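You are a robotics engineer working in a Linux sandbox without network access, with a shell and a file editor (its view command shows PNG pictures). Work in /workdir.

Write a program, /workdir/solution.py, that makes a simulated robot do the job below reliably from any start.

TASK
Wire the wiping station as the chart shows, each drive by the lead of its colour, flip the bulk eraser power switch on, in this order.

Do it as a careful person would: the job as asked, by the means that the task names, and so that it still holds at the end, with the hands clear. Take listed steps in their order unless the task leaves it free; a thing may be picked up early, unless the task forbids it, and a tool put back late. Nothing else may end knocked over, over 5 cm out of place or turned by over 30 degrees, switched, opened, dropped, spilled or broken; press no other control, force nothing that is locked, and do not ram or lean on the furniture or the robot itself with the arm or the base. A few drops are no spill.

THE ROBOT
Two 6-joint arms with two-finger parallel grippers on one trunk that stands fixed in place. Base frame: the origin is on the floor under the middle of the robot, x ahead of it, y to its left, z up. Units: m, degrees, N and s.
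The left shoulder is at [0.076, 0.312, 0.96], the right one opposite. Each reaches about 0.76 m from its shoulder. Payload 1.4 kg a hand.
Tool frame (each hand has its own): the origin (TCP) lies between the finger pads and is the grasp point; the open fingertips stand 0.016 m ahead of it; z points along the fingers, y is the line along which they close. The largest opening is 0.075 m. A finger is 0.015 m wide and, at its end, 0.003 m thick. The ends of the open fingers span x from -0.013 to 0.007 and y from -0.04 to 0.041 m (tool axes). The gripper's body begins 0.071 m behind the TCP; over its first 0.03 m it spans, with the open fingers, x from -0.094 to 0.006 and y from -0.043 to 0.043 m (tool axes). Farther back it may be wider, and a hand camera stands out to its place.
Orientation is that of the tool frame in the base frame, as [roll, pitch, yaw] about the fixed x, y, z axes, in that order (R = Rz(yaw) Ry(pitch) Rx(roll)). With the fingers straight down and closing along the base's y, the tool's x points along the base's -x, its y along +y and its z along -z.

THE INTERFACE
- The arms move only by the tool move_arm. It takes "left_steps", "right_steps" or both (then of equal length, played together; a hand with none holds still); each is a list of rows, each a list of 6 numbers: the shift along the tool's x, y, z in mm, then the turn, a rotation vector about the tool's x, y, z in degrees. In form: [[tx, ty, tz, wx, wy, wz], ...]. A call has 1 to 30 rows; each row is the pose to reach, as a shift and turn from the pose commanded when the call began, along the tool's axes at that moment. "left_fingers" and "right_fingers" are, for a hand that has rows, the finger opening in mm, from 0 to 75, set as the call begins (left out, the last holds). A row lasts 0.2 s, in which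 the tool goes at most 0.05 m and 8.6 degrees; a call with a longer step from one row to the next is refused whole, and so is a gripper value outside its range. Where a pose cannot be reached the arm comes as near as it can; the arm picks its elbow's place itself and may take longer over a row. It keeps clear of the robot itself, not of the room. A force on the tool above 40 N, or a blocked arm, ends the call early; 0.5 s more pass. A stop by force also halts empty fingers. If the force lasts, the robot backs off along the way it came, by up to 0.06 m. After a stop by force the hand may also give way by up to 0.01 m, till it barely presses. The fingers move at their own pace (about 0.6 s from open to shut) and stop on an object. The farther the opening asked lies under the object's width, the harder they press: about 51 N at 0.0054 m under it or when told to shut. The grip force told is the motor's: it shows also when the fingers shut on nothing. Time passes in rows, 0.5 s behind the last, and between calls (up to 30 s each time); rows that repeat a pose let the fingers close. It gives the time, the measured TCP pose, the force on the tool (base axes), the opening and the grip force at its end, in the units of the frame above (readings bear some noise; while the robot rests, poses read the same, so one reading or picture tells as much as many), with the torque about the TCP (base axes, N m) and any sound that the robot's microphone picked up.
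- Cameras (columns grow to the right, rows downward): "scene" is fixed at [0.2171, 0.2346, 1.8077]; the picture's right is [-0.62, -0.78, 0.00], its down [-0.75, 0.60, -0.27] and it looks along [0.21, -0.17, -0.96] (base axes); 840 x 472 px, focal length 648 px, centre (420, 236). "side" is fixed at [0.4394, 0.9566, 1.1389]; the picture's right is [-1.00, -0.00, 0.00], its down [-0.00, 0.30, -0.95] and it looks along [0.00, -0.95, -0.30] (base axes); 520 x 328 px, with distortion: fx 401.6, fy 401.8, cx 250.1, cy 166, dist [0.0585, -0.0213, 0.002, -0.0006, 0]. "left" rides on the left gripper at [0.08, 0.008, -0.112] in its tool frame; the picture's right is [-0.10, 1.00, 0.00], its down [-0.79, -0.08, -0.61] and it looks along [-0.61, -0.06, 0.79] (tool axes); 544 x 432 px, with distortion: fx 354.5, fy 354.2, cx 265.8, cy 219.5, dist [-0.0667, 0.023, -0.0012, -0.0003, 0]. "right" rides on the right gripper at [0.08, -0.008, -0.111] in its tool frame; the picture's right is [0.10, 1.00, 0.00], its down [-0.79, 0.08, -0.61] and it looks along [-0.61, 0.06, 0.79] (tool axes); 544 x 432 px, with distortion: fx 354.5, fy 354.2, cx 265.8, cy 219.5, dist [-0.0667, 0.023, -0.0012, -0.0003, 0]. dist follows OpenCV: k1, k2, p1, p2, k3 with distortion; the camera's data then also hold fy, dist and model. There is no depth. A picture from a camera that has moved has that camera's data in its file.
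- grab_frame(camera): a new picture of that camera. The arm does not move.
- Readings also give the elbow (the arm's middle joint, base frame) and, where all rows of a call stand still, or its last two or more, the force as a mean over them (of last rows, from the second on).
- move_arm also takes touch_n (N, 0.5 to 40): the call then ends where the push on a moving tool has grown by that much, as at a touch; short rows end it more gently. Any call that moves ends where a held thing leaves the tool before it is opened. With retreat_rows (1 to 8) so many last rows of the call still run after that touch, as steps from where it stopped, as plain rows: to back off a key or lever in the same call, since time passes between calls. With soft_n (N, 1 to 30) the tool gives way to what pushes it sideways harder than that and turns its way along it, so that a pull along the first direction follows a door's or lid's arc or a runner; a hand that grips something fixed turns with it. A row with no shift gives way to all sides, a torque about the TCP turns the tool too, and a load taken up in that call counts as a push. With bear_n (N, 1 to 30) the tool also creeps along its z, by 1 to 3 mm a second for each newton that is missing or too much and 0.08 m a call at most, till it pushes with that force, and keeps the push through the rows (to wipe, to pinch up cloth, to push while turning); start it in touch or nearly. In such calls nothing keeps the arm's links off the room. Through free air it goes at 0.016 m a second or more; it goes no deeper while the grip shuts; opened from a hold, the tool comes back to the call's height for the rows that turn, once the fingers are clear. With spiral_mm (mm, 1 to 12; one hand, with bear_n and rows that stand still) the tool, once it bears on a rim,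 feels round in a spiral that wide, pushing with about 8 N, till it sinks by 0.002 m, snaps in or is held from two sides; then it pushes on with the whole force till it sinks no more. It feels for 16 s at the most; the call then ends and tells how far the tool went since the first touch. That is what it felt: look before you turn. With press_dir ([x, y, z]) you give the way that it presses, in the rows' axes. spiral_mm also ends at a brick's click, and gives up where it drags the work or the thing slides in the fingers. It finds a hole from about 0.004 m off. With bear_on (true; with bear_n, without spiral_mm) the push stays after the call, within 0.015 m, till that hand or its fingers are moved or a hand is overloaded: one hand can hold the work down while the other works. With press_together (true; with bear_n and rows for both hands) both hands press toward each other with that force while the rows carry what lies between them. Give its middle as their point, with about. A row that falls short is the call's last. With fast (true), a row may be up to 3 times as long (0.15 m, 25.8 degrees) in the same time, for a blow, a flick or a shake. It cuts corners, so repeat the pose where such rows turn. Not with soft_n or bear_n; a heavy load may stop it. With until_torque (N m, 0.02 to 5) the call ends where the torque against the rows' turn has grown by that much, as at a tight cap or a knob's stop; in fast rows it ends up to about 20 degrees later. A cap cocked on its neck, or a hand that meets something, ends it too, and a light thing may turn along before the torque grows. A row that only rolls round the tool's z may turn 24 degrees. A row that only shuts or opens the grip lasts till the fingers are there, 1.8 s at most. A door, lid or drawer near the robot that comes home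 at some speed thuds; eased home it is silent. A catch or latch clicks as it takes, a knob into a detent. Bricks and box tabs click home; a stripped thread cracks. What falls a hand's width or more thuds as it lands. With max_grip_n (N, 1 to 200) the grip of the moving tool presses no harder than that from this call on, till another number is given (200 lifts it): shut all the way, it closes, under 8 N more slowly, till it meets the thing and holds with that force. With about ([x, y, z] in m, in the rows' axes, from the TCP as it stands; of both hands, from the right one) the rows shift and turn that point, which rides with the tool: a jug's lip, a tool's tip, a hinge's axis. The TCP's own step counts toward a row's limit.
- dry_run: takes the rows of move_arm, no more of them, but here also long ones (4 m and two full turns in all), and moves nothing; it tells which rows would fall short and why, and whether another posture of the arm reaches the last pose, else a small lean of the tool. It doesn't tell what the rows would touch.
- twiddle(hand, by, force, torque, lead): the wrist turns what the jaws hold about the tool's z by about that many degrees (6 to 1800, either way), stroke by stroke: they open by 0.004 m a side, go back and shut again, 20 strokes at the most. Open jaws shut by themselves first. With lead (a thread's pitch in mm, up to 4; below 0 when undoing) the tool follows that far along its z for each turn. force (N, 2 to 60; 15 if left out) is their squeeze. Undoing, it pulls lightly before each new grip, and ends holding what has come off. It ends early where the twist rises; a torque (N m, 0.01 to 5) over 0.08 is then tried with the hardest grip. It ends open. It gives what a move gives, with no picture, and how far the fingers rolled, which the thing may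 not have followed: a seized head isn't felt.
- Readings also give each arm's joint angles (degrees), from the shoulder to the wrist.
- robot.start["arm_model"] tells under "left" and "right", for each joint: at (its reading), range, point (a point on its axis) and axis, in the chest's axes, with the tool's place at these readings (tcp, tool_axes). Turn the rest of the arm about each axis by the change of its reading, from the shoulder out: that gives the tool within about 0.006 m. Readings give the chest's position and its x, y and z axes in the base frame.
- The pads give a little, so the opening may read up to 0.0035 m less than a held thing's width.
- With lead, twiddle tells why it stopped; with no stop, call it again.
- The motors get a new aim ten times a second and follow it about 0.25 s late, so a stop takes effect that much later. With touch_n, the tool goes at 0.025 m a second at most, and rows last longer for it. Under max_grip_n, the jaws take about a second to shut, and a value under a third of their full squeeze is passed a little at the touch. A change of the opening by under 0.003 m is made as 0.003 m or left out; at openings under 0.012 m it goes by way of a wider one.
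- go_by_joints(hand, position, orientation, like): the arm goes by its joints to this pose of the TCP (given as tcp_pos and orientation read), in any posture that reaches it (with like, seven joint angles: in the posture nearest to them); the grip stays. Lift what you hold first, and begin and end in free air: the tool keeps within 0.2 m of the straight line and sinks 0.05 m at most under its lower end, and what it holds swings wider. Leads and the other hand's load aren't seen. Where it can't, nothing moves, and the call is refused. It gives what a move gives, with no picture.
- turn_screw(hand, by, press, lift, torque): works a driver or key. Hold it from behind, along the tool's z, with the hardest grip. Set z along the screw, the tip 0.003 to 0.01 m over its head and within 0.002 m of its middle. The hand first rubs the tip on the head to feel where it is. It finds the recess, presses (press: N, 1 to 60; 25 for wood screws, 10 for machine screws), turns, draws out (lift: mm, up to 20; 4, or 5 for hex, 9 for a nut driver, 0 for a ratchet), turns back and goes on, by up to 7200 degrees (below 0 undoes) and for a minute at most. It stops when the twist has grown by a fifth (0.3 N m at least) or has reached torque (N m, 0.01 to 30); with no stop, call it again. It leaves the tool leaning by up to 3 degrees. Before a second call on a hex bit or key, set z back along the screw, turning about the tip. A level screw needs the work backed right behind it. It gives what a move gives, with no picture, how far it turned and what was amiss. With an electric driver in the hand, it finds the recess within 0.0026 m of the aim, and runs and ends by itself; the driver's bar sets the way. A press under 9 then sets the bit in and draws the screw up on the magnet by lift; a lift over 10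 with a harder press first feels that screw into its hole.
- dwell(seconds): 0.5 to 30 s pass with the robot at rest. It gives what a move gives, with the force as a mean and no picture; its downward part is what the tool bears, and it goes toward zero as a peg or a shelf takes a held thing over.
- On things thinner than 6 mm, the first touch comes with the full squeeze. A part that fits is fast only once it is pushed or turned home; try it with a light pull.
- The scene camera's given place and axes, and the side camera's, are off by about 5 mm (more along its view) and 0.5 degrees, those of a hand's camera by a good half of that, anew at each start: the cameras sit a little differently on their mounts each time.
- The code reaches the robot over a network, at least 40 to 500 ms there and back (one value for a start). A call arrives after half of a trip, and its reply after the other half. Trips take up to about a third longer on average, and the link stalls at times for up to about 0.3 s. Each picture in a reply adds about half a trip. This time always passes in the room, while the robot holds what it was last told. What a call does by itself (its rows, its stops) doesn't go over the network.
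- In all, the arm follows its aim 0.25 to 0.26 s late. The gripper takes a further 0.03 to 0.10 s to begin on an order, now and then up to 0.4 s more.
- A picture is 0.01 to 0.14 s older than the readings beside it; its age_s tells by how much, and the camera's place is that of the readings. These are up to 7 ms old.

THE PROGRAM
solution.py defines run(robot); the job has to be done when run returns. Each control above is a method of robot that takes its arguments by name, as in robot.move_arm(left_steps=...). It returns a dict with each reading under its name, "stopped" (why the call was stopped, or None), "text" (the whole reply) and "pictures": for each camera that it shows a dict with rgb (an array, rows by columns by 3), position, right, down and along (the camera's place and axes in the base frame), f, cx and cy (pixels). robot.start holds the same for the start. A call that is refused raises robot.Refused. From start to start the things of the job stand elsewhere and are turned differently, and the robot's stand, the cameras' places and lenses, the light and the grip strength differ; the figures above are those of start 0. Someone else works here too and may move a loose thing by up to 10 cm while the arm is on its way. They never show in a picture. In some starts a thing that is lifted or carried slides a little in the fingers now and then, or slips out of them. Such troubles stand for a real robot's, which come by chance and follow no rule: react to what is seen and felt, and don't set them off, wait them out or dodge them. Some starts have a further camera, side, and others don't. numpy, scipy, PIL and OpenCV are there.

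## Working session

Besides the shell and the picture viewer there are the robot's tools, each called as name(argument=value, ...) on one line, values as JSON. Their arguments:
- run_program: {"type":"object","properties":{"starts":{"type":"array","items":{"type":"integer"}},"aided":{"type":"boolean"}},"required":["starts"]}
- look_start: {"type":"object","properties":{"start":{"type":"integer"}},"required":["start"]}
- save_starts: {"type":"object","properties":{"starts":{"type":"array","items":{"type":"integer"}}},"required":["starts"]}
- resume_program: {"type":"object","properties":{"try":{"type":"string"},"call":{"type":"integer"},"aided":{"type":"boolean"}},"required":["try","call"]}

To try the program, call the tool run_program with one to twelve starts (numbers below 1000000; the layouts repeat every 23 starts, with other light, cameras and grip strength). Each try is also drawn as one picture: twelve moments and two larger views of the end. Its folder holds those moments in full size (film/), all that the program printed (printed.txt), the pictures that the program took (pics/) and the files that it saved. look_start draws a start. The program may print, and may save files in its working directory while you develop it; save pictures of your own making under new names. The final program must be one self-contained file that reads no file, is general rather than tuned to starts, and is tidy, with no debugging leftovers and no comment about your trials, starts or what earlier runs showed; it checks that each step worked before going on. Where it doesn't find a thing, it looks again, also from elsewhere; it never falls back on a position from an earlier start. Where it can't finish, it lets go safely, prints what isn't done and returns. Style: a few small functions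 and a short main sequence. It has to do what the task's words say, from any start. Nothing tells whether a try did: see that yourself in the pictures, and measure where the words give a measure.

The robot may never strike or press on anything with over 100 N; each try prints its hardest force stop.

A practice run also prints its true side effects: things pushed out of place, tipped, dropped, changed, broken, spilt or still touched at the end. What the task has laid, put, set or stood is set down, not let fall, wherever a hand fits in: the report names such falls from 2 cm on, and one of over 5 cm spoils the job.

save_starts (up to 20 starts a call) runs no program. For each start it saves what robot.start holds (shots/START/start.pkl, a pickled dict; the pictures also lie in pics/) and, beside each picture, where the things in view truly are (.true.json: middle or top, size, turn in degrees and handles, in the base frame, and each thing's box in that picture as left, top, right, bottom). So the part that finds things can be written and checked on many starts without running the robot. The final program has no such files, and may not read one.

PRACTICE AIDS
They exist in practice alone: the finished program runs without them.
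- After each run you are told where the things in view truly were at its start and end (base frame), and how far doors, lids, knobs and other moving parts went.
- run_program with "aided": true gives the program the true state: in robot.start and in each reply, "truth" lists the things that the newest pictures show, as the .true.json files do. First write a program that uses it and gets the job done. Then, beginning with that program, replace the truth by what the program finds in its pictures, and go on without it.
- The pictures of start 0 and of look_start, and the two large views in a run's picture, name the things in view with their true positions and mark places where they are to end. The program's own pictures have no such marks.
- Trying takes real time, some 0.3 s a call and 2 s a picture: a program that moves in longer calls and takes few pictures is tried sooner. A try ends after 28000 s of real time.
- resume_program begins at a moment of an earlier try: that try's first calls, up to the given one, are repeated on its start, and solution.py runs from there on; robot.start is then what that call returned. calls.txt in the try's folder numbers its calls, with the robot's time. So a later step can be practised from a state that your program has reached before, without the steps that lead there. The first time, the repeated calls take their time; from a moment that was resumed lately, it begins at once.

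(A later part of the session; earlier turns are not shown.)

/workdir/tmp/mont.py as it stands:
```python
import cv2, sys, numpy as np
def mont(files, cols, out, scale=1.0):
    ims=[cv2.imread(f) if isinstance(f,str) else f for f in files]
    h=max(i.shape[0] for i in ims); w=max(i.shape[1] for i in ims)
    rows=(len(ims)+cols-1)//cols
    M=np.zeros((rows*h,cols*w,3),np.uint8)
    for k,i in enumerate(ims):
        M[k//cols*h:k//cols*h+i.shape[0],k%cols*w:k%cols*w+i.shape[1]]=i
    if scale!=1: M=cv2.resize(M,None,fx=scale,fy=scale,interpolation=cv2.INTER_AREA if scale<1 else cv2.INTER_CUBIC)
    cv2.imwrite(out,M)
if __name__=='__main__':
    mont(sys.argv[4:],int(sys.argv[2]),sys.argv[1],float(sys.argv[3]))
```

```bash
cd /workdir; cat core.py; cat leads.py
```

```text
from contextlib import suppress
import numpy as np
import cv2
from scipy.spatial.transform import Rotation

SIDES = ("left", "right")
SIGN = {"left": 1, "right": -1}
OTHER = {"left": "right", "right": "left"}
TABLE = 0.74


def rot(*degrees):
    return Rotation.from_rotvec(np.ravel(degrees), degrees=True).as_matrix()


def turn_of(R):
    return Rotation.from_matrix(R[:3, :3]).as_rotvec(degrees=True)


def frame(p=(0, 0, 0), R=np.eye(3)):
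    T = np.eye(4)
    T[:3, :3], T[:3, 3] = R, p
    return T


def at(T, points):
    return np.asarray(points) @ T[:3, :3].T + T[:3, 3]


def up(T, dz):
    return frame([0, 0, dz]) @ T


inv = np.linalg.inv
norm = np.linalg.norm
DOWN = np.diag([-1.0, 1, -1])


def tool(p, yaw, lean):
    """Tool pose with the fingers leaning from straight down toward the heading yaw."""
    return frame(p, rot(0, 0, yaw) @ rot(0, -lean, 0) @ DOWN)


WRIST = np.array([-0.044, 0, -0.1663])
UPPER, FORE, NECK = 0.264, np.array([0.245, 0, 0.06]), 0.074
BEND = np.degrees(np.arctan2(FORE[2], FORE[0]))
LOW = np.array([-140, -88, BEND, -88, -88, -118])
HIGH = np.array([140, 118, 175, 88, 88, 118])
STIFFNESS = np.array([80, 80, 80, 10, 10, 10])
FRICTION = np.array([0.35, 0.7, 1.0, 1.55, 1.2, 1.35])
STICTION = np.array([0.45, 1.1, -1.0, 1.1, 0.9, 1.2])


def base(side):
    return np.array([0.06, 0.3 * SIGN[side], 0.96])


def forward(side, q):
    fore, neck = q[1] + q[2] - 90, q[1] + q[2] + q[3] - 180
    wrist = [0.02, 0, 0] + rot(0, q[1], 0)[:, 2] * UPPER + rot(0, fore, 0) @ FORE - rot(0, neck, 0)[:, 2] * NECK
    R = Rotation.from_euler("ZYX", [q[0], neck, q[4]], degrees=True).as_matrix() @ rot(0, 0, q[5]) @ DOWN
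    return frame(base(side) + rot(0, 0, q[0]) @ wrist - R @ WRIST, R)


def joints(side, T):
    """Joint angles for a tool pose; where it is too far away, those of the stretched arm."""
    wrist = at(T, WRIST) - base(side)
    pan = np.degrees(np.arctan2(wrist[1], wrist[0]))
    neck, roll, spin = Rotation.from_matrix(rot(0, 0, -pan) @ T[:3, :3] @ DOWN).as_euler("YXZ")
    out, high = np.hypot(*wrist[:2]) - 0.02 + NECK * np.sin(neck), wrist[2] + NECK * np.cos(neck)
    fore = norm(FORE)
    cos = np.clip((out ** 2 + high ** 2 - UPPER ** 2 - fore ** 2) / (2 * UPPER * fore), -1, 0.997)
    elbow = np.arccos(cos)
    lift = np.arctan2(out, high) - np.arctan2(fore * np.sin(elbow), UPPER + fore * cos)
    return np.r_[pan, np.degrees([lift, elbow, neck - lift - elbow, roll, spin]) + [0, BEND, 180 - BEND, 0, 0]]


def slack(side, T):
    """Degrees left to the nearest joint limit."""
    q = joints(side, T)
    return np.minimum(q - LOW, HIGH - q).min()


def pushing(side, T, point, force):
    """Joint aims with which the soft arm stays at T and exerts force at a point of the tool."""
    q = joints(side, T)
    lever = [(at(forward(side, q + 0.01 * e), point) - at(forward(side, q), point)) / np.radians(0.01) for e in np.eye(6)]
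    return q + np.degrees(np.array(lever) @ force / STIFFNESS)


def read_pose(state, side):
    return frame(state[side + "_tcp_pos"], Rotation.from_euler("xyz", state[side + "_orientation"], degrees=True).as_matrix())


class Rig:
    """The robot, with how far its joints lie off their readings, and the joint angles that each arm was last told."""

    def __init__(self, robot):
        self.robot, self.state, self.aim, self.heard = robot, robot.start, {}, ""
        self.offset = {side: np.zeros(6) for side in SIDES}
        for side in SIDES:
            self.anchor(side)

    def correct(self, offsets):
        self.aim = {side: self.aim[side] - self.offset[side] + offsets[side] for side in SIDES}
        self.offset = offsets

    def corrected(self, side, T):
        return forward(side, joints(side, T) + self.offset[side])

    def pose(self, side):
        return self.corrected(side, read_pose(self.state, side))

    def aimed(self, side):
        return forward(side, self.aim[side])

    def width(self, side):
        return self.state[side + "_grip_width"]

    def anchor(self, side):
        """Tells the arm to be where it is, so that its aim is known."""
        self.aim[side] = joints(side, self.pose(side))
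        with suppress(self.robot.Refused):
            self.state = self.robot.go_by_joints(hand=side, position=self.state[side + "_tcp_pos"],
                                                 orientation=self.state[side + "_orientation"])

    def steps(self, side, rows):
        """The arm's own form of rows of joint angles, of which the last becomes its aim."""
        told = np.clip(np.array(rows) - self.offset[side], LOW + [1, 1, 3, 1, 1, 1], HIGH - 1)
        begin, self.aim[side] = forward(side, self.aim[side] - self.offset[side]), told[-1] + self.offset[side]
        return [np.r_[S[:3, 3] * 1000, turn_of(S)].tolist() for S in (inv(begin) @ forward(side, q) for q in told)]

    def play(self, paths, fingers=None):
        """Runs rows of joint angles for one or both arms; False if the robot stopped early."""
        count = max(map(len, paths.values()))
        for first in range(0, count, 30):
            call = {side + "_fingers": mm for side, mm in (fingers or {}).items() if first == 0}
            for side, path in paths.items():
                call[side + "_steps"] = self.steps(side, (list(path) + [path[-1]] * count)[first:min(first + 30, count)])
            try:
                self.state = self.robot.move_arm(fast=True, **call)
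            except self.robot.Refused:
                self.state = dict(self.state, stopped="refused", heard=None)
            self.heard += str(self.state.get("heard") or "")
            if self.state["stopped"] or "out of reach" in self.state["text"]:
                for side in paths:
                    self.anchor(side)
                return False
        return True

    def path(self, side, poses, speed=0.4):
        """Rows that ease through the poses at about this top speed."""
        knots = np.array([self.aim[side]] + [joints(side, T) for T in poses])
        fine = np.concatenate([np.linspace(a, b, 12, endpoint=False) for a, b in zip(knots, knots[1:])] + [knots[-1:]])
        places = [forward(side, q) for q in fine]
        steps = [max(norm(a[:3, 3] - b[:3, 3]), norm(turn_of(inv(a) @ b)) * 0.0055, 1e-6)
                 for a, b in zip(places, places[1:])]
        way = np.r_[0, np.cumsum(steps)]
        count = int(np.ceil(way[-1] / (0.2 * speed) * 1.3))
        t = np.arange(1, count + 1) / count
        done = (t - 0.3 * np.sin(2 * np.pi * t) / (2 * np.pi)) * way[-1]
        return list(np.array([np.interp(done, way, q) for q in fine.T]).T)

    def move(self, side, *poses, speed=0.4, fingers=None, settle=False):
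        rows = self.path(side, poses, speed)
        if settle:
            rows += shake(rows[-1])
        return self.play({side: rows}, None if fingers is None else {side: fingers})

    def grip(self, side, mm):
        self.play({side: [self.aim[side]]}, {side: mm})
        return self.width(side)


def shake(q):
    """A dying shake about q, which frees the joints from their stiction."""
    return [q + a * STICTION for a in (1.4, 1.4, -1.2, -1.2, 1.0, 1.0, -0.8, -0.8, 0.6, 0.6, 0)]
from station import *
from collections import namedtuple
from scipy.spatial import cKDTree

MAT = np.array([76, 126, 156])
PAINTS = {"red": (200, 50, 52), "orange": (235, 130, 55), "yellow": (230, 205, 65), "green": (62, 140, 78),
          "blue": (60, 100, 190), "white": (225, 228, 228)}
FINGERTIP = np.array([0, 0, 0.016])
HAND = np.array([[x, s * y, z] for x, y, z in ((-94, 43, -71), (-60, 50, -60), (-25, 25, -10), (6, 20, 15), (100, 30, -110))
                 for s in (-1, 0, 1)]) / 1000


def disc(size):
    return cv2.getStructuringElement(cv2.MORPH_ELLIPSE, (size, size))


def opened(mask, size):
    return cv2.morphologyEx(np.uint8(mask), cv2.MORPH_OPEN, disc(size), borderValue=0)


def table_map(view, middle, far):
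    """Points of the table in steps of 1 mm, and the number of the lead colour at each (0: mat, -1: anything else)."""
    points = sheet((-far, -far), (far, far)) + middle
    pixels = view.pixels(points)
    rgb = sample(view.rgb, pixels) * (sample(view.free, pixels) > 0.99)[..., None]
    rgb *= MAT / np.median(np.r_[rgb[rgb[..., 2] > 1.25 * rgb[..., 0] + 5], [MAT]], 0)
    known = [(s * MAT, 0) for s in np.linspace(0.45, 1.25, 9)] + [(np.full(3, grey), -1) for grey in range(0, 160, 25)]
    known += [(s * (a * np.array(PAINTS[colour]) + (1 - a) * MAT), k + 1) for k, colour in enumerate(COLOURS)
              for a in (1.15, 1, 0.8, 0.6) for s in (0.7, 0.85, 1, 1.15)]
    weigh = np.float32([[0.2, 0.2, 0.2], [0.7, -0.7, 0], [0.4, 0.4, -0.8]]).T
    shades = np.float32([shade for shade, _ in known]) @ weigh
    labels = np.array([label for _, label in known])[(rgb @ weigh @ shades.T - (shades ** 2).sum(1) / 2).argmax(2)]
    bare, mat = np.argwhere(opened(labels == 0, 15)), np.zeros(labels.shape, np.uint8)
    if len(bare):
        cv2.fillConvexPoly(mat, cv2.convexHull(np.int32(bare[:, ::-1])), 1)
    table_map.dbg = rgb  #D
    return points, np.where(mat > cv2.dilate(opened(labels != 0, 35), disc(9)), labels, -1)


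def cable_spots(labels, colour):
    """Places on a cable: the pixel, the heading away from the nearer plug, the way to that plug and the room beside it."""
    number = COLOURS.index(colour) + 1
    mask, taken = opened(labels == number, 2), np.argwhere(opened(labels != 0, 2))
    foreign = sum(opened(labels == k + 1, 3) for k in range(6) if k + 1 != number)[tuple(taken.T)] > 0
    wide, reached, way = cv2.dilate(mask, disc(5)), cv2.dilate(opened(mask, 11), disc(17)), np.full(mask.shape, 0.02)
    for _ in range(70):
        way += 0.002 * (1 - reached)
        reached |= cv2.dilate(reached, disc(5)) & wide
    own = np.argwhere(mask)
    for pixel in own[way[mask > 0] > 0.035][::16]:
        piece = own[norm(own - pixel, axis=1) < 12]
        offsets = piece - piece.mean(0)
        sizes, axes = np.linalg.eigh(offsets.T @ offsets / len(piece))
        if sizes[0] > 4 or sizes[1] < 30:
            continue
        along = axes[:, 1] * (1 if offsets @ axes[:, 1] @ way[tuple(piece.T)] > 0 else -1)
        aside, ahead = abs((taken - piece.mean(0)) @ axes).T
        room = aside[(ahead < 16) & (aside > 4.5 + ahead / 4) | foreign & (ahead < 28) & (aside < 7)].min(initial=40)
        yield tuple(np.int32(piece.mean(0).round())), np.degrees(np.arctan2(*along[::-1])), way[tuple(pixel)], room / 1000


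def breaks(labels, colour):
    """How often a lead is cut by what lies on it."""
    mask = opened(labels == COLOURS.index(colour) + 1, 2)
    pieces = cv2.connectedComponents(mask | cv2.dilate(opened(labels < 0, 15), disc(9)))[1]
    return (np.bincount(pieces[mask > 0], minlength=1) > 170).sum() - 1


def clearance(T, rack, hub):
    """How far the hand stays from the rack, the hub and the chart behind them."""
    hand = at(T, HAND)
    gaps = [max(0.63, T[0, 3] + 0.05) + 0.3 * (hand[:, 2] - TABLE) - hand[:, 0]]
    for pose, low, high in zip((rack, hub), ([-37, -134, -105], [-50, -149, -30]), ([52, 134, 0], [26, 116, 25])):
        inside = at(inv(pose), hand) * 1000
        gaps.append(norm(inside - inside.clip(low, high), axis=1) / 1000)
    return np.min(gaps)


Pinch = namedtuple("Pinch", "colour pose way room lead")


def plan_pinch(side, view, middle, colours, rack, hub, missed):
    """The best pinch: just behind a plug that lies on the camera's side, or else anywhere (its way is None)."""
    points, labels = table_map(view, middle, 0.25)
    plans = []
    for colour in colours:
        covered = 5 * breaks(labels, colour)
        for pixel, heading, way, room in cable_spots(labels, colour):
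            cost = covered + 500 * max(0.02 - room, 0) + 5 * points[pixel][0]
            cost += 3 * sum(norm(points[pixel] - place) < 0.025 for place in missed)
            for off, lean, flip in product(range(-40, 41, 10), range(0, 41, 10), (0, 180)):
                good = 0.05 < way < 0.105 and not flip
                plans.append((cost + (off / 30) ** 2 + lean / 60 + (20 * abs(way - 0.08) if good else 8),
                              colour, pixel, heading + off + flip, lean, way if good else None, room))
    for cost, colour, pixel, heading, lean, way, room in sorted(plans, key=lambda plan: plan[0])[:6000]:
        T = tool(points[pixel] - [0, 0, 0.003], heading, lean) @ frame([-0.004 if lean else 0, 0, -0.016])
        if clearance(T, rack, hub) > 0.012 and all(slack(side, up(T, dz)) > 8 for dz in (0, -0.03, 0.07)):
            plan_pinch.dbg = cost, heading, lean, labels, points  #D
            return Pinch(colour, T, way, room, points[labels == COLOURS.index(colour) + 1])


def aim_pinch(view, plan):
    """The planned pose put right over the cable; None if the lead does not lie there any more."""
    spot = at(plan.pose, FINGERTIP)
    points, labels = table_map(view, spot + [0, 0, 0.003], 0.14)
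    cable = points[(opened(labels == COLOURS.index(plan.colour) + 1, 2) > 0) & (norm(points - spot, axis=2) < 0.05)]
    if len(cable) < 60 or np.percentile(cKDTree(plan.lead[:, :2]).query(cable[:, :2])[0], 80) > 0.025:
        return None
    nearest = cable[norm(cable - spot, axis=1).argmin()]
    shift = (cable[norm(cable - nearest, axis=1) < 0.007].mean(0) - spot) * [1, 1, 0]
    return frame(shift) @ plan.pose if norm(shift) < 0.025 else None
```

```bash
cd /workdir; cat plug.py; cat devx.py; cat tmp/ins.sh tmp/sum.py tmp/show.py tmp/ed.py
```

```text
from station import *
from copy import copy


def cone(low, low_radius, high, high_radius):
    return np.array([rot(0, 0, a) @ [r, 0, z] for z, r in ((low, low_radius), (high, high_radius)) for a in range(0, 360, 30)]) / 1000


BODY, METAL = block([-4.9, -8.5, -12.6], [4.9, 8.5, 11.9], 1.6), block([-2.7, -6, -21.5], [2.7, 6, -10.6], 0.5)
RELIEF, CABLE = cone(11.9, 3.76, 21.5, 2.6), cone(21.5, 1.9, 38, 1.9)
TIP = np.array([0, 0, -0.0215])
# Edges of a held plug that face the camera: x, then y and z of both ends (mm), and a weight.
CREASES = np.array([[-2.4, -4.5, -21.5, 4.5, -21.5, 1], [-4, -4.5, -12.6, 4.5, -12.6, 1]] + [
    line for s in (-1, 1) for line in ([-3.3, 4.5 * s, 11.9, 6.5 * s, 11.9, 0.5], [-2.3, 6 * s, -20, 6 * s, -14, 1],
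                                       [-3.3, 8.5 * s, -10, 8.5 * s, 10, 1], [0, 3.6 * s, 13, 2.7 * s, 20.5, 0.5])])


def plug_parts(colour):
    return [(BODY, colour), (METAL, "metal"), (RELIEF, colour), (CABLE, colour)]


def strokes(image, noise):
    """Edges as vectors at twice their angle, so that either contrast counts alike, and their strength."""
    gx, gy = (cv2.Sobel(np.atleast_3d(image), cv2.CV_32F, *d).reshape(image.shape[:2] + (-1,)) / 8 for d in ((1, 0), (0, 1)))
    xx, xy, yy = (gx * gx).sum(2), (gx * gy).sum(2), (gy * gy).sum(2)
    strength = np.sqrt(xx + yy) + 1e-6
    scale = 1 / strength / (np.sqrt(cv2.GaussianBlur(xx + yy, (0, 0), 2.5)) + noise)
    return np.dstack([(xx - yy) * scale, 2 * xy * scale, (xx + yy) * scale])


def plug_stencil(view, pose):
    """Weights for strokes and colour round a plug at this pose, and the pixel of their corner."""
    rings = [view.pixels(at(pose, part)) for part in (METAL, BODY, RELIEF, CABLE)]
    corner = np.concatenate(rings).min(0).astype(int) - 8
    shape = np.zeros((np.concatenate(rings).max(0).astype(int) + 8 - corner)[::-1], np.uint8)
    for ring, shade in zip(rings, (100, 200, 200, 200)):
        cv2.fillConvexPoly(shape, cv2.convexHull(np.int32((ring - corner) * 8)), shade, cv2.LINE_AA, 3)
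    edges, paint = strokes(np.float32(shape), 3), np.float32(shape > 150)
    core, halo = cv2.erode(paint, np.ones((7, 7))), cv2.dilate(paint, np.ones((13, 13))) * (shape == 0)
    share = lambda a: a / (a.sum() + 1e-6)
    return np.dstack([edges[..., :2] / edges[..., 2].sum(), -0.3 * share(core), share(paint) - share(halo)]), corner


def plug_maps(view, colour):
    paint = likeness(view.rgb, colour) * (0.15 if colour == "white" else 0.6)
    maps = cv2.GaussianBlur(np.dstack([strokes(view.rgb, 3), paint]) * view.free[..., None], (0, 0), 0.8)
    return cv2.copyMakeBorder(maps, *[600] * 4, cv2.BORDER_CONSTANT)


def match_plug(view, maps, pose, px):
    """How well a plug of this pose shows within px pixels of its place, and the pose shifted there."""
    stencil, (u, v) = plug_stencil(view, pose)
    window = maps[600 + v - px:600 + v + px + len(stencil), 600 + u - px:600 + u + px + stencil.shape[1]]
    _, score, _, place = cv2.minMaxLoc(cv2.matchTemplate(window, np.float32(stencil), cv2.TM_CCORR))
    depth = at(inv(view.eye), pose[:3, 3])[2]
    return score, frame(view.eye[:3, :2] @ np.subtract(place, px) * depth / view.lens["f"]) @ pose


def find_plug(view, colour, guess, far, tilt):
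    """The pose of a hanging plug within about far (m) and tilt (degrees) of the guess, and how well it fits."""
    maps, eye = plug_maps(view, colour), view.eye[:3, 3]
    ray = guess[:3, 3] - eye
    px, sizes = int(min(far / norm(ray) * view.lens["f"], 200)), int(far / norm(ray) / 0.08)
    heading = np.degrees(np.arctan2(ray[1], ray[0]))
    roll = np.degrees(np.arctan2(*(rot(0, 0, -heading) @ guess[:3, 2])[1:] * [-1, 1]))
    tries = product(1.08 ** np.arange(-sizes, sizes + 1), roll + np.arange(-tilt, tilt + 1, 7), (0, 45, 90, 135))
    poses = [frame(eye + scale * ray, rot(0, 0, heading) @ rot(a, 0, 0) @ rot(0, 0, b)) for scale, a, b in tries]
    found = sorted((match_plug(view, maps, pose, px) for pose in poses), key=lambda match: -match[0])
    fits = [fit([view], plug_parts(colour), pose, [0.008] * 3 + [5, 5, 20], (6, 3, 2)) + (score,) for score, pose in found[:3]]
    pose, quality, score = max(fits, key=lambda f: f[1] + f[2])
    find_plug.dbg = quality, score  #D
    return pose, quality + score + 0.35 * (colour == "white")


def cross_plug(views, poses, colour):
    """The pose of a plug that was found in two views, and how far their rays miss each other."""
    eyes = [view.eye[:3, 3] for view in views]
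    rays = [(pose[:3, 3] - eye) / norm(pose[:3, 3] - eye) for pose, eye in zip(poses, eyes)]
    across = [np.eye(3) - np.outer(ray, ray) for ray in rays]
    middle = np.linalg.solve(sum(across), sum(A @ eye for A, eye in zip(across, eyes)))
    axis = np.cross(*[np.cross(ray, pose[:3, 2]) for ray, pose in zip(rays, poses)])
    upright = frame(middle, Rotation.align_vectors([axis * np.sign(axis[2])], [[0, 0, 1]])[0].as_matrix())
    misses, views = [A @ (middle - eye) for A, eye in zip(across, eyes)], [copy(view) for view in views]
    for view, miss in zip(views, misses):
        view.eye = frame(miss) @ view.eye
    maps, turned = [plug_maps(view, colour) for view in views], [moved(upright, [0] * 5 + [yaw]) for yaw in range(0, 180, 12)]
    scores = [sum(match_plug(view, m, pose, 2)[0] for view, m in zip(views, maps)) / 2 for pose in turned]
    fits = [fit(views, plug_parts(colour), turned[k], [0.002] * 3 + [3, 3, 10], (4, 2, 2)) + (scores[k],) for k in np.argsort(scores)[-3:]]
    cross_plug.dbg = fits, scores  #D
    return max(fits, key=lambda f: f[1] + f[2])[0], norm(misses[0] - misses[1])
import sys, os, pickle, time
np.set_printoptions(precision=4, suppress=True, linewidth=170)
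CAP=1400; FORCE={}
class Stop(BaseException): pass
class Rec:
    """wraps the robot: records replies, logs calls"""
    def __init__(s,robot,verbose=True):
        s.r=robot; s.start=robot.start; s.Refused=robot.Refused; s.last=robot.start; s.n=0; s.t0=time.time(); s.verbose=verbose; s.tag=''; s.truth=[]; s.force_hang={}
        s.f=open('rec.pkl','wb'); pickle.dump(('start',{},robot.start),s.f)
        n=os.getcwd().split('start')[-1]; s.first=1-2*(int(n)%2) if n.isdigit() else 1
        if n.isdigit(): s.force_hang=dict(FORCE.get(int(n),{}))
    def __getattr__(s,name):
        def call(**k):
            f,names=sys._getframe(1),[]
            while f: names.append(f.f_code.co_name); f=f.f_back
            where=[n for n in names if n not in('look','look_past_fingers','approach','play','move','grip','together','wait','anchor')][0]
            if s.last['t']>CAP and not os.environ.get('FAKE'): raise Stop
            try: r=getattr(s.r,name)(**k)
            except s.Refused as e: print('REFUSED',name,where,str(e)[:200]); raise
            s.n+=1
            pickle.dump((name,k,{a:b for a,b in r.items() if a!='pictures'}),s.f); s.f.flush()
            if 'left_tcp_pos' in r:
                s.last=r
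                hs=[h for h in ('left','right') if h+'_steps' in k or k.get('hand')==h]
                if s.verbose: print(f"  #{s.n} {name[:4]} t={r['t']} ({time.time()-s.t0:.0f}s)",*[f"{h[0]}:{r[h+'_tcp_pos']} w={r[h+'_grip_width']} F={r[h+'_ft_force']}" for h in hs],where,r['stopped'] or '',r.get('heard') or '')
                if r['stopped'] or r.get('heard') not in(None,'','snap','click'): print('EVENT',s.n,where,r['stopped'],r.get('heard'))
            if name=='grab_frame':
                tr=r.get('truth') or []; s.truth=tr['things'] if isinstance(tr,dict) else tr
                s.tag=f"{s.n:03d}_{k['camera'][0]}{where}"+('' if 'look_past_fingers' not in names else 'A' if s.last[k['camera']+'_grip_width']<.03 else 'B')
                pics={c:dict(p,rgb=cv2.imencode('.jpg',p['rgb'],[cv2.IMWRITE_JPEG_QUALITY,97,cv2.IMWRITE_JPEG_SAMPLING_FACTOR,cv2.IMWRITE_JPEG_SAMPLING_FACTOR_444])[1]) for c,p in r['pictures'].items()}
                pickle.dump(dict(r,pictures=pics,last={a:b for a,b in s.last.items() if a!='pictures'},tag=s.tag),open(f"p{s.tag}.pkl",'wb'))
            return r
        return call
    def near(s,col,T):
        P=[t for t in s.truth if t['name']==col+' drive plug']
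        if not P: return ''
        t=min(P,key=lambda t:np.linalg.norm(t['centre']-T[:3,3])); return f"TRUE {t['centre']} y{(t['yaw']-90+90)%180-90:.0f} t{t['tilt']}"
    def check(s,name,arms,*rest):
        print('CHECK',name,s.n,arms.state['t']); pickle.dump(({k:v for k,v in arms.__dict__.items() if k not in('robot','state')},[dict(vars(x)) if isinstance(x,Station) else x for x in rest]),open(f'c{s.n:03d}_{name}.pkl','wb'))
def restore(rb,f):
    d,rest=pickle.load(open(f,'rb')); a=Arms.__new__(Arms); a.__dict__.update(d); a.robot=rb; a.state=rb.start
    st=Station(); st.__dict__.update(rest[0]); return (a,st,*rest[1:])
job_run=run
def run(robot):
    if not os.environ.get('FAKE'): sys.stdout=open('log.txt','w',buffering=1)
    try: job_run(Rec(robot,not os.environ.get('FAKE')))
    except Stop: print('CAPPED')
#!/bin/bash
# ins.sh rundir from to
awk -v a=$2 -v b=$3 '/^  #[0-9]/{n=substr($1,2)+0; next} n>=a && n<=b' $1/log.txt | sed -E 's/TRUE/T/; s/ +/ /g; s/\[ /[/g; s/ \]/]/g' | cut -c1-${4:-170}
import re,sys,glob
for d in sys.argv[1:]:
    out=[]; n=0; t=0; hang=0
    for l in open(d+'/log.txt'):
        m=re.match(r'  #(\d+) \w+ t=([\d.]+)',l)
        if m: n,t=int(m[1]),float(m[2]); continue
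        w=l.split()
        if not w: continue
        if w[0]=='plan': out.append(f"\n  #{n} t{t:.0f} {w[2][:3]}/{w[1][0]}"+('*' if 'None' in l else ''))
        elif w[0]=='hang': hang+=1
        elif w[0]=='pinched': out.append(f"p{float(w[1])*1000:.1f}")
        elif w[0]=='present': out.append('P')
        elif w[0]=='CAUGHT': out.append((f"[{hang}]" if hang else '')+f"C{float(w[1])*1000:.1f}"); hang=0
        elif w[0]=='held': out.append('g')
        elif len(w)>2 and w[1] in('drive','hub'):
            k=w[2].split('_')[1][1]
            if k in 'ld': out[-1]+=k
        elif w[0]=='SEAT': out[-1]+='S'+'!'*('snap' in l)
        elif w[0] in('HIGHER','PULL','SLIPPED','LAY','HANG','UNPLUG','EVENT','REFUSED','SWITCH','CAPPED','Not','Traceback'):
            out.append((f"[{hang}]" if hang else '')+f"{w[0]}#{n}"+(':'+' '.join(w[1:])[:60] if w[0] in('EVENT','SLIPPED','REFUSED','Not') else ':'+' '.join(w[1:3]+w[-1:])[:24] if w[0]=='SWITCH' else '')); hang=0
    print(d[5:],f"t{t:.0f}",' '.join(out))
import sys,pickle,cv2,glob,numpy as np
sys.path.insert(0,'/workdir/tmp')
from mont import mont
def img(f,flip=True):
    r=pickle.load(open(f,'rb')); k,p=list(r['pictures'].items())[0]; im=(p['rgb'] if p['rgb'].ndim==3 else cv2.imdecode(p['rgb'],1))[...,::-1]
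    if flip and k in('left','right'): im=im[::-1,::-1]
    im=im.copy()
    if k=='scene': im=cv2.resize(im,(544,306),interpolation=cv2.INTER_AREA)
    cv2.putText(im,f.replace('runs/','').replace('.pkl',''),(3,14),0,.5,(0,0,0),3); cv2.putText(im,f.replace('runs/','').replace('.pkl',''),(3,14),0,.5,(0,255,255),1)
    return im
if __name__=='__main__':
    mont([img(f) for f in sys.argv[3:]],int(sys.argv[1]),'/workdir/tmp/a.png',float(sys.argv[2]))
def edit(f,*pairs):
    s=open(f).read()
    for a,b in pairs:
        assert s.count(a)==1,(f,s.count(a),a)
        s=s.replace(a,b)
    open(f,'w').write(s)
def between(f,a,b,new):
    s=open(f).read(); i=s.index(a); j=s.index(b,i); open(f,'w').write(s[:i]+new+s[j:])
```

```bash
cd /workdir; python3 tmp/sum.py runs/028_start57 runs/028_start48 runs/028_start54; bash tmp/ins.sh runs/028_start57 490 640 190
```

```text
028_start57 t1402 
  #28 t38 whi/r p2.0 [2]C16.1 C16.2 [4]C16.1 gldS! glllldS! 
  #99 t203 ora/r p2.2 [2]C16.2 C15.3 C14.1 [2]C16.2 [2]C16.1 glldS! glldS! 
  #182 t386 yel/l p2.1 [2]C16.2 [2]C16.1 glldS! gllldS! 
  #244 t516 gre/l p2.2 [2]C16.2 [2]C16.2 glldS! gldSS! 
  #304 t645 red/l p0.0 
  #318 t668 red/l p1.3 P [6]C16.7 [2]C16.2 C16.5 C16.4 P [4]C16.2 gldS! gllldS! 
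  #422 t903 blu/l* p0.0 
  #444 t940 blu/r* p0.0 
  #458 t961 blu/r* p2.1 LAY#466 
  #473 t989 blu/r p0.0 
  #490 t1020 blu/r p1.7 P [4]C16.2 C16.2 P [4]C0.0 [2]C0.0 [2]C0.0 [4]C0.0 [2]C0.0 LAY#583 
  #595 t1309 blu/l p1.8 P [4]REFUSED#617:go_by_joints catch it found no way there; nothing moved C0.0 [2]C0.0 CAPPED#632
028_start48 t1402 
  #28 t39 gre/l p1.9 [2]C16.1 C16.1 C16.1 C16.1 [2]C16.3 glldS! glldS! 
  #100 t192 red/l p0.0 
  #114 t214 red/l EVENT#118:118 pinch stopped in row 1 (left hand): the force on the too EVENT#120:120 touch_table stopped in row 5 (left hand): the force on t EVENT#122:122 touch_table stopped in row 5 (left hand): the force on t EVENT#124:124 touch_table stopped in row 6 (left hand): the force on t EVENT#127:127 pinch stopped in row 3 (left hand): the force on the too p0.0 
  #135 t244 red/l EVENT#141:141 pinch stopped in row 2 (left hand): the force on the too p2.1 EVENT#144:144 pinch stopped in row 4 (left hand): the force on the too [14]LAY#178 
  #185 t387 red/l EVENT#189:189 pinch stopped in row 1 (left hand): the force on the too EVENT#191:191 touch_table stopped in row 5 (left hand): the force on t EVENT#193:193 touch_table stopped in row 5 (left hand): the force on t EVENT#195:195 touch_table stopped in row 7 (left hand): the force on t EVENT#198:198 pinch stopped in row 3 (left hand): the force on the too p0.0 
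  #206 t417 red/l p1.7 P [4]C16.1 C15.4 C16.0 [2]C15.6 C15.8 C15.8 C16.3 gldSS! glllldS! 
  #296 t602 yel/l* p1.7 LAY#307 
  #314 t629 yel/l p2.1 [2]C16.1 C16.1 C16.1 C16.3 [4]C16.1 C16.1 [2]C16.1 C16.1 C16.1 gldSSS! gllllldl PULL#418 glldS! 
  #440 t891 blu/r p1.7 [2]C16.1 [2]C16.1 C16.3 C16.1 C16.1 glldS! glldlllS! 
  #518 t1058 ora/r p2.1 [2]C16.1 C16.3 [2]C16.1 C16.3 glllldS! gllldSS! 
  #594 t1222 whi/r EVENT#599:599 touch_table stopped in row 4 (right hand): the force on  p2.1 [2]C16.1 C16.1 C15.6 C16.1 [2]C16.1 glllldS! gldS! SWITCH#683:8 click 0.00772608775911
028_start54 t1186 
  #28 t38 yel/l p2.0 [2]C16.0 C16.4 [2]C16.4 C16.0 C16.0 gllldS! gldS! 
  #100 t193 gre/l p2.0 [2]C16.4 C16.4 [2]C16.4 gldS! glldS! 
  #162 t332 red/l p2.0 [2]C16.0 C16.0 [2]C16.0 C16.4 gldS! gldS! 
  #231 t469 blu/r p1.2 [2]C16.0 C16.0 [2]C16.0 gldS! glldS! 
  #293 t598 whi/r p2.0 [2]C16.4 [6]C16.0 gldS! gllldS! 
  #362 t757 ora/r* p1.6 LAY#373 
  #380 t792 ora/r p2.0 P [10]REFUSED#412:go_by_joints present it found no way there; nothing moved REFUSED#414:go_by_joints spot it found no way there; nothing moved [4]C16.0 C18.3 P [4]C16.0 C16.0 C16.4 C16.4 [2]C16.0 C16.0 C16.0 C16.4 [6]C16.4 C16.0 gldS! glldS! SWITCH#546:8 click 0.00754487001530
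plan right blue [0.515 -0.219 0.7575] 0.052000000000000025 0.008 [12.8 -96.4 0.]
 touch 0.7397 off [-0.0002 -0.0014 0.] 14.0
 pinched 0.0017
 hang [0.3987 -0.0064 0.8371] -94 14 [0.88 1.1] 503_lspot 
 hang [0.4105 -0.0002 0.8374] -99 9 [0.78 0.77] 505_lspot 
 cross [0.4002 0.0103 0.848] -106 [-15. -3. 0.] 0.7
 present [0. 0. 25.] [-0.0052 0.0197 0.027]
 hang [0.3881 0.0337 0.8703] -83 13 [0.96 0.98] 509_lspot 
 hang [0.3842 0.0224 0.8619] -72 16 [0.93 1.09] 511_lspot 
 cross [0.3869 0.0353 0.8707] -86 [-15. -4. 0.] 2.0
CAUGHT 0.0162 [2. 0. 6.3] 514_lclose_on [0.3 0.5 -1.1] 
CAUGHT 0.0162 [-1. 0. -0.9] 518_lclose_on [0.2 0.2 -0.5] 
 hang [0.3934 0.0732 0.8906] 133 13 [0.77 0.87] 523_rspot 
 hang [0.4182 0.0657 0.8935] -19 26 [0.95 0.83] 525_rspot 
 cross [0.4 0.0438 0.9028] 144 [-30. -17. 5.] 1.7
 present [0. 0. 55.] [-0.005 -0.0138 -0.0278]
 hang [0.4021 0.0384 0.8627] 41 35 [0.89 1.11] 529_rspot 
 hang [0.3904 0.0436 0.857] 55 33 [0.7 0.81] 531_rspot 
 cross [0.3951 0.0294 0.8672] 26 [32. 14. 4.] 3.0
CAUGHT 0.0 [3. 0. 3.3] 534_rclose_on [0.4 0.6 0.2] 
 hang [0.3794 0.0878 0.8338] 59 29 [0.82 0.94] 539_rspot 
 hang [0.4012 0.0402 0.8611] 41 35 [0.86 1.1] 541_rspot 
 cross [0.3945 0.0313 0.866] 21 [31. 15. 4.] 2.8
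CAUGHT 0.0 [-8. 0. -3.9] 544_rclose_on [0.4 0.3 0.] 
 hang [0.3778 0.0866 0.8317] 62 29 [0.82 0.95] 549_rspot 
 hang [0.4017 0.0414 0.8592] 7 34 [0.87 1.07] 551_rspot 
 cross [0.3935 0.0302 0.866] 21 [31. 15. 4.] 3.1
CAUGHT 0.0 [7. 0. -5.4] 554_rclose_on [0.3 0.4 0.1] 
 hang [0.3773 0.0863 0.8314] 61 29 [0.83 0.95] 559_rspot 
 hang [0.3997 0.0393 0.8615] 43 35 [0.89 1.08] 561_rspot 
 cross [0.3926 0.0297 0.8657] 17 [30. 17. 4.] 4.3
 hang [0.3999 0.0405 0.8612] 56 34 [0.88 1.09] 563_rspot 
 hang [0.3769 0.0856 0.8312] 63 30 [0.84 0.9] 565_rspot 
 cross [0.3923 0.0301 0.8668] 22 [31. 15. 4.] 4.0
CAUGHT 0.0 [0. 0. 4.8] 569_rclose_on [0.3 0.4 0.] 
 hang [0.3789 0.0876 0.8374] 60 29 [0.86 0.91] 574_rspot 
 hang [0.4005 0.0409 0.8609] 10 34 [0.94 1.09] 576_rspot 
 cross [0.3934 0.032 0.8674] 17 [29. 18. 5.] 0.2
CAUGHT 0.0 [15. 0. 4.8] 579_rclose_on [0.4 0.4 -0.1] 
LAY DOWN left
CHECK done 587 1295.3
plan left blue [0.405 0.24 0.7575] 0.08000000000000004 0.04 [2. -73.2 0.]
 touch 0.7393 off [0.0025 -0.0049 -0.0001] 36.0
 pinched 0.0018
 hang [0.3761 0.0711 0.898] 22 14 [0.77 1.08] 608_rspot 
 hang [0.3913 0.0322 0.9097] 8 33 [1.15 1.1] 610_rspot 
 cross [0.3877 0.0283 0.9122] 8 [30. 14. 4.] 1.4
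 present [0. 0. 25.] [0.0073 0.0017 -0.0372]
 hang [0.4023 0.0394 0.8727] 43 33 [0.99 0.97] 614_rspot 
 hang [0.3818 0.062 0.8566] 56 31 [0.88 0.93] 616_rspot 
 cross [0.3922 0.026 0.8793] 27 [30. 15. 4.] 4.2
REFUSED go_by_joints catch it found no way there; nothing moved
CAUGHT 0.0 [16. 0. 13.2] 619_rclose_on [10.1 23.4 -40.6] 
 hang [0.3826 0.0663 0.8543] 60 30 [0.88 0.9] 624_rspot 
 hang [0.3934 0.0302 0.8735] 33 32 [1.01 0.93] 626_rspot 
 cross [0.3916 0.0276 0.8745] 27 [29. 16. 4.] 0.8
CAUGHT 0.0 [12. 0. -0.9] 629_rclose_on [0.3 -1.6 0.4] 
CAPPED
```

```bash
cd /workdir; ls runs/028_start57/p5[2-4]* runs/028_start57/p6*; python3 tmp/show.py 3 1 runs/028_start57/p{523,525,529,531,534,544}_*.pkl; grep -n "#53[2-5] " runs/028_start57/log.txt
```

```text
runs/028_start57/p523_rspot.pkl
runs/028_start57/p525_rspot.pkl
runs/028_start57/p529_rspot.pkl
runs/028_start57/p531_rspot.pkl
runs/028_start57/p534_rclose_on.pkl
runs/028_start57/p539_rspot.pkl
runs/028_start57/p541_rspot.pkl
runs/028_start57/p544_rclose_on.pkl
runs/028_start57/p549_rspot.pkl
runs/028_start57/p608_rspot.pkl
runs/028_start57/p610_rspot.pkl
runs/028_start57/p614_rspot.pkl
runs/028_start57/p616_rspot.pkl
runs/028_start57/p619_rclose_on.pkl
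runs/028_start57/p624_rspot.pkl
runs/028_start57/p626_rspot.pkl
runs/028_start57/p629_rclose_on.pkl
575:  #532 move t=1147.7 (6531s) r:[0.3932, 0.0249, 0.8731] w=0.0496 F=[-0.2, -1.3, -1.9] catch  
576:  #533 move t=1148.8 (6538s) r:[0.3933, 0.0249, 0.8732] w=0.0 F=[1.0, 0.0, -1.5] close_on  
578:  #535 move t=1150.7 (6548s) r:[0.3933, 0.0249, 0.8733] w=0.0596 F=[-0.2, 0.1, -3.0] catch  
```

View /workdir/tmp/a.png

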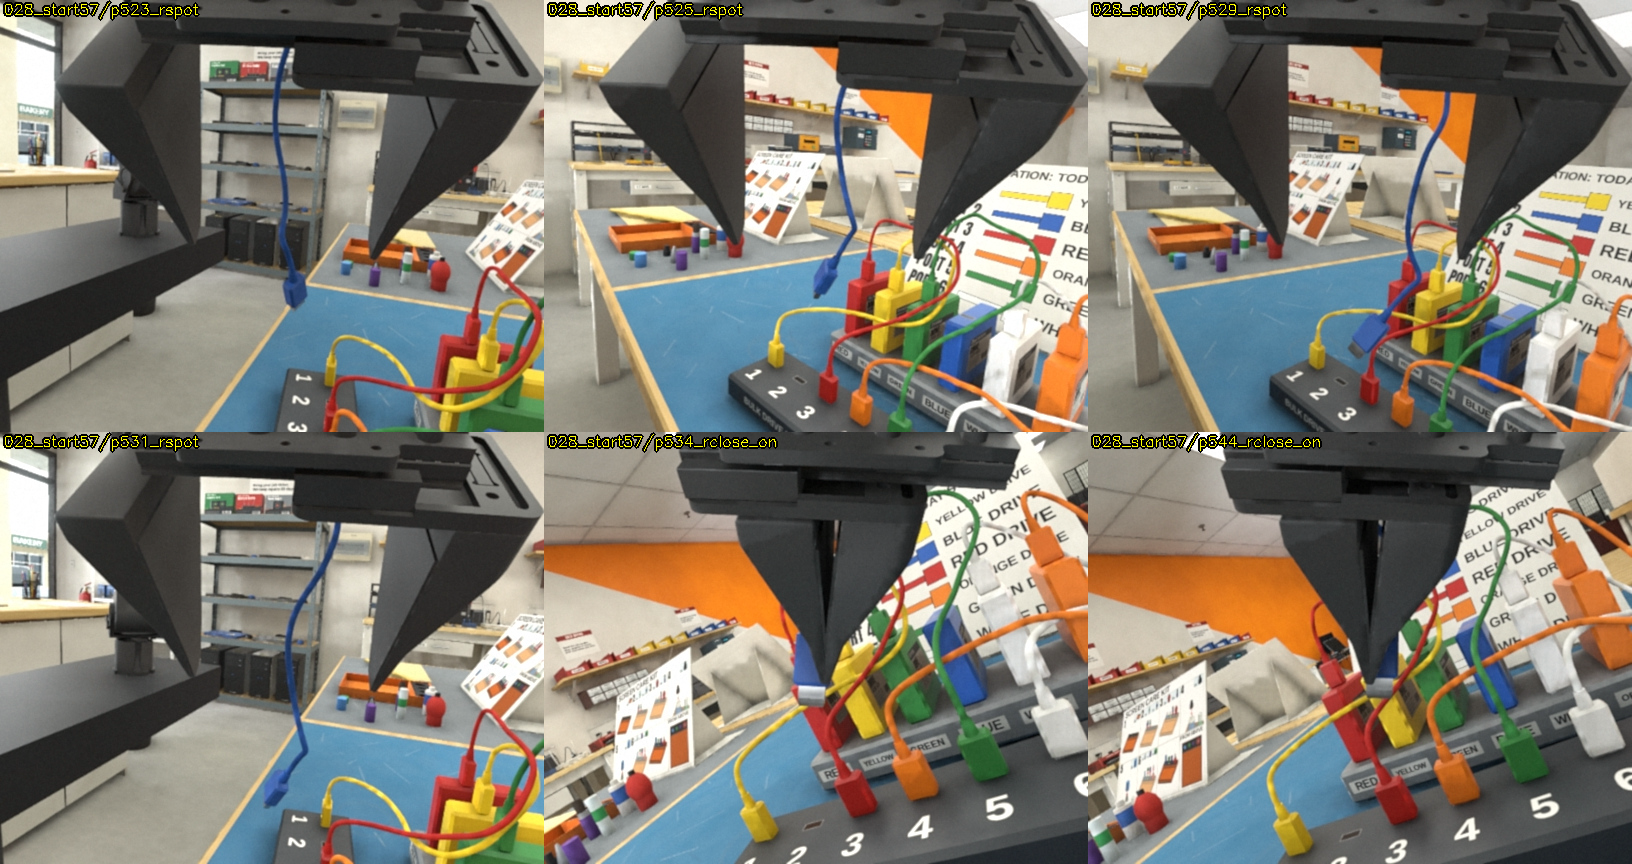

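```bash
cd /workdir; awk '/^  #[0-9]/{n=substr($1,2)+0} n>=96 && n<=150' runs/028_start48/log.txt | cut -c1-200; ls runs/028_start48/p{09,1[0-4]}*
```

```text
  #96 move t=186.7 (881s) r:[0.3029, -0.3585, 1.0361] w=0.0319 F=[-0.6, 1.2, -3.1] leave  
CHECK done 97 186.7
  #98 move t=189.9 (890s) l:[0.5056, 0.3758, 0.9344] w=0.0 F=[-7.3, 0.5, -1.8] pick_lead  
  #100 move t=191.6 (895s) l:[0.5061, 0.3757, 0.9347] w=0.0745 F=[-4.7, -0.7, -0.8] pick_lead  
plan left red [0.6594 0.3574 0.7556] 0.08000000000000004 0.04 [ 4.1 50.5 40. ]
  #102 move t=196.9 (908s) l:[0.6729, 0.3293, 0.7953] w=0.0745 F=[11.3, -1.8, -2.3] pinch  
  #104 move t=198.2 (914s) l:[0.6845, 0.3281, 0.8011] w=0.0355 F=[0.5, -0.8, 2.7] pinch  
  #105 move t=200.5 (919s) l:[0.6838, 0.3281, 0.7626] w=0.035 F=[-15.8, -1.5, 14.5] touch_table  
  touch 0.7375 off [-0.0004  0.0024  0.0054] 36.0
  #106 move t=202.0 (925s) l:[0.6905, 0.3271, 0.7627] w=0.0 F=[-11.6, -1.5, 13.3] pinch  
  #107 move t=203.7 (935s) l:[0.6872, 0.3265, 0.8163] w=0.0 F=[-6.7, -1.5, -0.5] pinch  
  pinched 0.0
  #108 move t=204.7 (941s) l:[0.6827, 0.3267, 0.7816] w=0.0 F=[1.5, 0.5, 1.1] pinch  
  #109 move t=205.8 (945s) l:[0.6826, 0.3264, 0.7716] w=0.0359 F=[-0.8, -0.1, 0.8] pinch  
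  #110 move t=207.1 (949s) l:[0.6942, 0.4129, 0.9051] w=0.0359 F=[-3.0, 1.2, 1.2] pinch  
  #111 move t=209.0 (953s) l:[0.4757, 0.3772, 0.9231] w=0.0359 F=[7.1, 0.4, 1.7] pick_lead  
  #112 move t=212.0 (959s) l:[0.5064, 0.376, 0.9223] w=0.0 F=[1.8, 0.7, -0.6] pick_lead  
  #114 move t=213.8 (964s) l:[0.5067, 0.3762, 0.9226] w=0.075 F=[2.2, 1.1, 0.0] pick_lead  
plan left red [0.6475 0.3301 0.7566] 0.050000000000000024 0.04 [ 4.8 40.1 30. ]
  #116 move t=218.7 (978s) l:[0.657, 0.3053, 0.7961] w=0.075 F=[2.9, -1.5, -1.8] pinch  
  #118 move t=220.9 (986s) l:[0.6563, 0.3019, 0.765] w=0.0359 F=[-5.2, 0.1, -1.7] pinch stopped in row 1 (left hand): the force on the tool passed its limit at 40 N (the readings are from after the st
EVENT 118 pinch stopped in row 1 (left hand): the force on the tool passed its limit at 40 N (the readings are from after the stop); the commanded pose is now the measured one None
  #119 go_b t=221.8 (990s) l:[0.665, 0.3017, 0.779] w=0.0359 F=[2.5, -0.5, 1.0] pinch  
  #120 move t=223.4 (997s) l:[0.6656, 0.3021, 0.774] w=0.0359 F=[-1.7, -0.2, 1.5] touch_table stopped in row 5 (left hand): the force on the tool passed its limit at 40 N (the readings are from after 
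EVENT 120 touch_table stopped in row 5 (left hand): the force on the tool passed its limit at 40 N (the readings are from after the stop); the commanded pose is now the measured one None
  #121 go_b t=224.4 (1000s) l:[0.6623, 0.302, 0.763] w=0.0359 F=[10.4, 0.0, -0.3] touch_table  
  #122 move t=226.1 (1005s) l:[0.6718, 0.3021, 0.7652] w=0.0359 F=[10.8, -0.8, -2.6] touch_table stopped in row 5 (left hand): the force on the tool passed its limit at 40 N (the readings are from aft
EVENT 122 touch_table stopped in row 5 (left hand): the force on the tool passed its limit at 40 N (the readings are from after the stop); the commanded pose is now the measured one None
  #123 go_b t=227.0 (1007s) l:[0.6747, 0.3021, 0.7713] w=0.0359 F=[-7.9, 0.4, 0.1] touch_table  
  #124 move t=228.8 (1012s) l:[0.679, 0.3019, 0.7698] w=0.0359 F=[5.1, -0.4, 1.5] touch_table stopped in row 6 (left hand): the force on the tool passed its limit at 40 N (the readings are from after 
EVENT 124 touch_table stopped in row 6 (left hand): the force on the tool passed its limit at 40 N (the readings are from after the stop); the commanded pose is now the measured one None
  #125 go_b t=229.8 (1016s) l:[0.6781, 0.3012, 0.7635] w=0.0359 F=[10.4, -2.2, 0.9] touch_table  
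  touch 0.7382 off [-0.001 -0.006  0.004] 36.0
  #126 move t=231.2 (1023s) l:[0.6785, 0.3033, 0.7696] w=0.0 F=[-2.2, 0.0, 0.5] pinch  
  #127 move t=232.7 (1033s) l:[0.666, 0.3031, 0.7815] w=0.0 F=[6.3, -1.8, 2.0] pinch stopped in row 3 (left hand): the force on the tool passed its limit at 40 N (the readings are from after the stop)
EVENT 127 pinch stopped in row 3 (left hand): the force on the tool passed its limit at 40 N (the readings are from after the stop); the commanded pose is now the measured one None
  #128 go_b t=233.7 (1040s) l:[0.6629, 0.303, 0.7678] w=0.0 F=[11.2, -1.0, -2.0] pinch  
  pinched 0.0
  #129 move t=234.7 (1047s) l:[0.6806, 0.3026, 0.7892] w=0.0 F=[-12.2, 0.0, 1.7] pinch  
  #130 move t=236.0 (1054s) l:[0.6758, 0.3073, 0.7686] w=0.0359 F=[8.3, -0.3, 1.1] pinch  
  #131 move t=237.4 (1058s) l:[0.6648, 0.3869, 0.8793] w=0.0359 F=[-5.4, 0.5, -0.6] pinch  
  #132 move t=239.2 (1062s) l:[0.4733, 0.3761, 0.9226] w=0.0359 F=[8.3, 0.2, 1.8] pick_lead  
  #133 move t=242.1 (1070s) l:[0.5077, 0.3756, 0.9212] w=0.0 F=[6.6, -0.3, 0.1] pick_lead  
  #135 move t=243.8 (1076s) l:[0.5079, 0.3759, 0.9221] w=0.075 F=[2.8, 1.6, 0.0] pick_lead  
plan left red [0.6993 0.3074 0.7556] 0.05400000000000003 0.02 [ 6.5 21.  40. ]
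  #137 move t=248.3 (1090s) l:[0.701, 0.2851, 0.7931] w=0.075 F=[-0.2, -1.3, -1.1] pinch  
  #139 move t=252.1 (1108s) l:[0.7188, 0.2813, 0.7874] w=0.0222 F=[7.6, -0.5, -1.2] pinch  
  #140 move t=254.6 (1123s) l:[0.7387, 0.2801, 0.7672] w=0.022 F=[-34.3, 2.0, 15.8] touch_table  
  touch 0.7384 off [ 0.0106  0.0022 -0.0061] 21.92003814789615
  #141 move t=255.7 (1131s) l:[0.7441, 0.2728, 0.7689] w=0.0019 F=[2.6, 0.1, 0.0] pinch stopped in row 2 (left hand): the force on the tool passed its limit at 40 N (the readings are from after the st
EVENT 141 pinch stopped in row 2 (left hand): the force on the tool passed its limit at 40 N (the readings are from after the stop); the commanded pose is now the measured one None
  #142 go_b t=256.7 (1139s) l:[0.7483, 0.2719, 0.7749] w=0.0021 F=[6.8, -1.2, 1.5] pinch  
  #143 move t=258.0 (1147s) l:[0.7315, 0.2776, 0.7915] w=0.0021 F=[-0.5, 0.3, -2.8] pinch  
  pinched 0.0021
  #144 move t=259.8 (1152s) l:[0.6984, 0.3447, 0.8283] w=0.0021 F=[4.7, 0.0, -0.5] pinch stopped in row 4 (left hand): the force on the tool passed its limit at 40 N (the readings are from after the s
EVENT 144 pinch stopped in row 4 (left hand): the force on the tool passed its limit at 40 N (the readings are from after the stop); the commanded pose is now the measured one None
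  #145 go_b t=260.8 (1154s) l:[0.6965, 0.3452, 0.817] w=0.0021 F=[6.8, 0.6, -0.4] pinch  
  #146 move t=262.7 (1159s) l:[0.4763, 0.3547, 0.9487] w=0.0021 F=[5.7, 1.5, 1.9] hand_over  
  #147 move t=265.9 (1168s) l:[0.3613, 0.052, 1.1432] w=0.0021 F=[0.9, -0.7, 2.5] r:[0.3712, -0.0762, 0.9738] w=0.0319 F=[-0.7, -0.9, 2.1] hand_over  
  #148 move t=267.2 (1172s) r:[0.4373, -0.0776, 0.9678] w=0.0747 F=[-5.3, 0.3, -1.4] spot  
  #149 dwel t=270.9 (1180s) spot  
  hang [0.3886 0.103  0.9198] 18 8 [0.37 0.43] 150_rspot 
runs/028_start48/p091_rland.pkl
runs/028_start48/p093_rdraw_back.pkl
runs/028_start48/p097_srun.pkl
runs/028_start48/p099_lpick_leadA.pkl
runs/028_start48/p101_lpick_leadB.pkl
runs/028_start48/p103_lpinch.pkl
runs/028_start48/p113_lpick_leadA.pkl
runs/028_start48/p115_lpick_leadB.pkl
runs/028_start48/p117_lpinch.pkl
runs/028_start48/p134_lpick_leadA.pkl
runs/028_start48/p136_lpick_leadB.pkl
runs/028_start48/p138_lpinch.pkl
```

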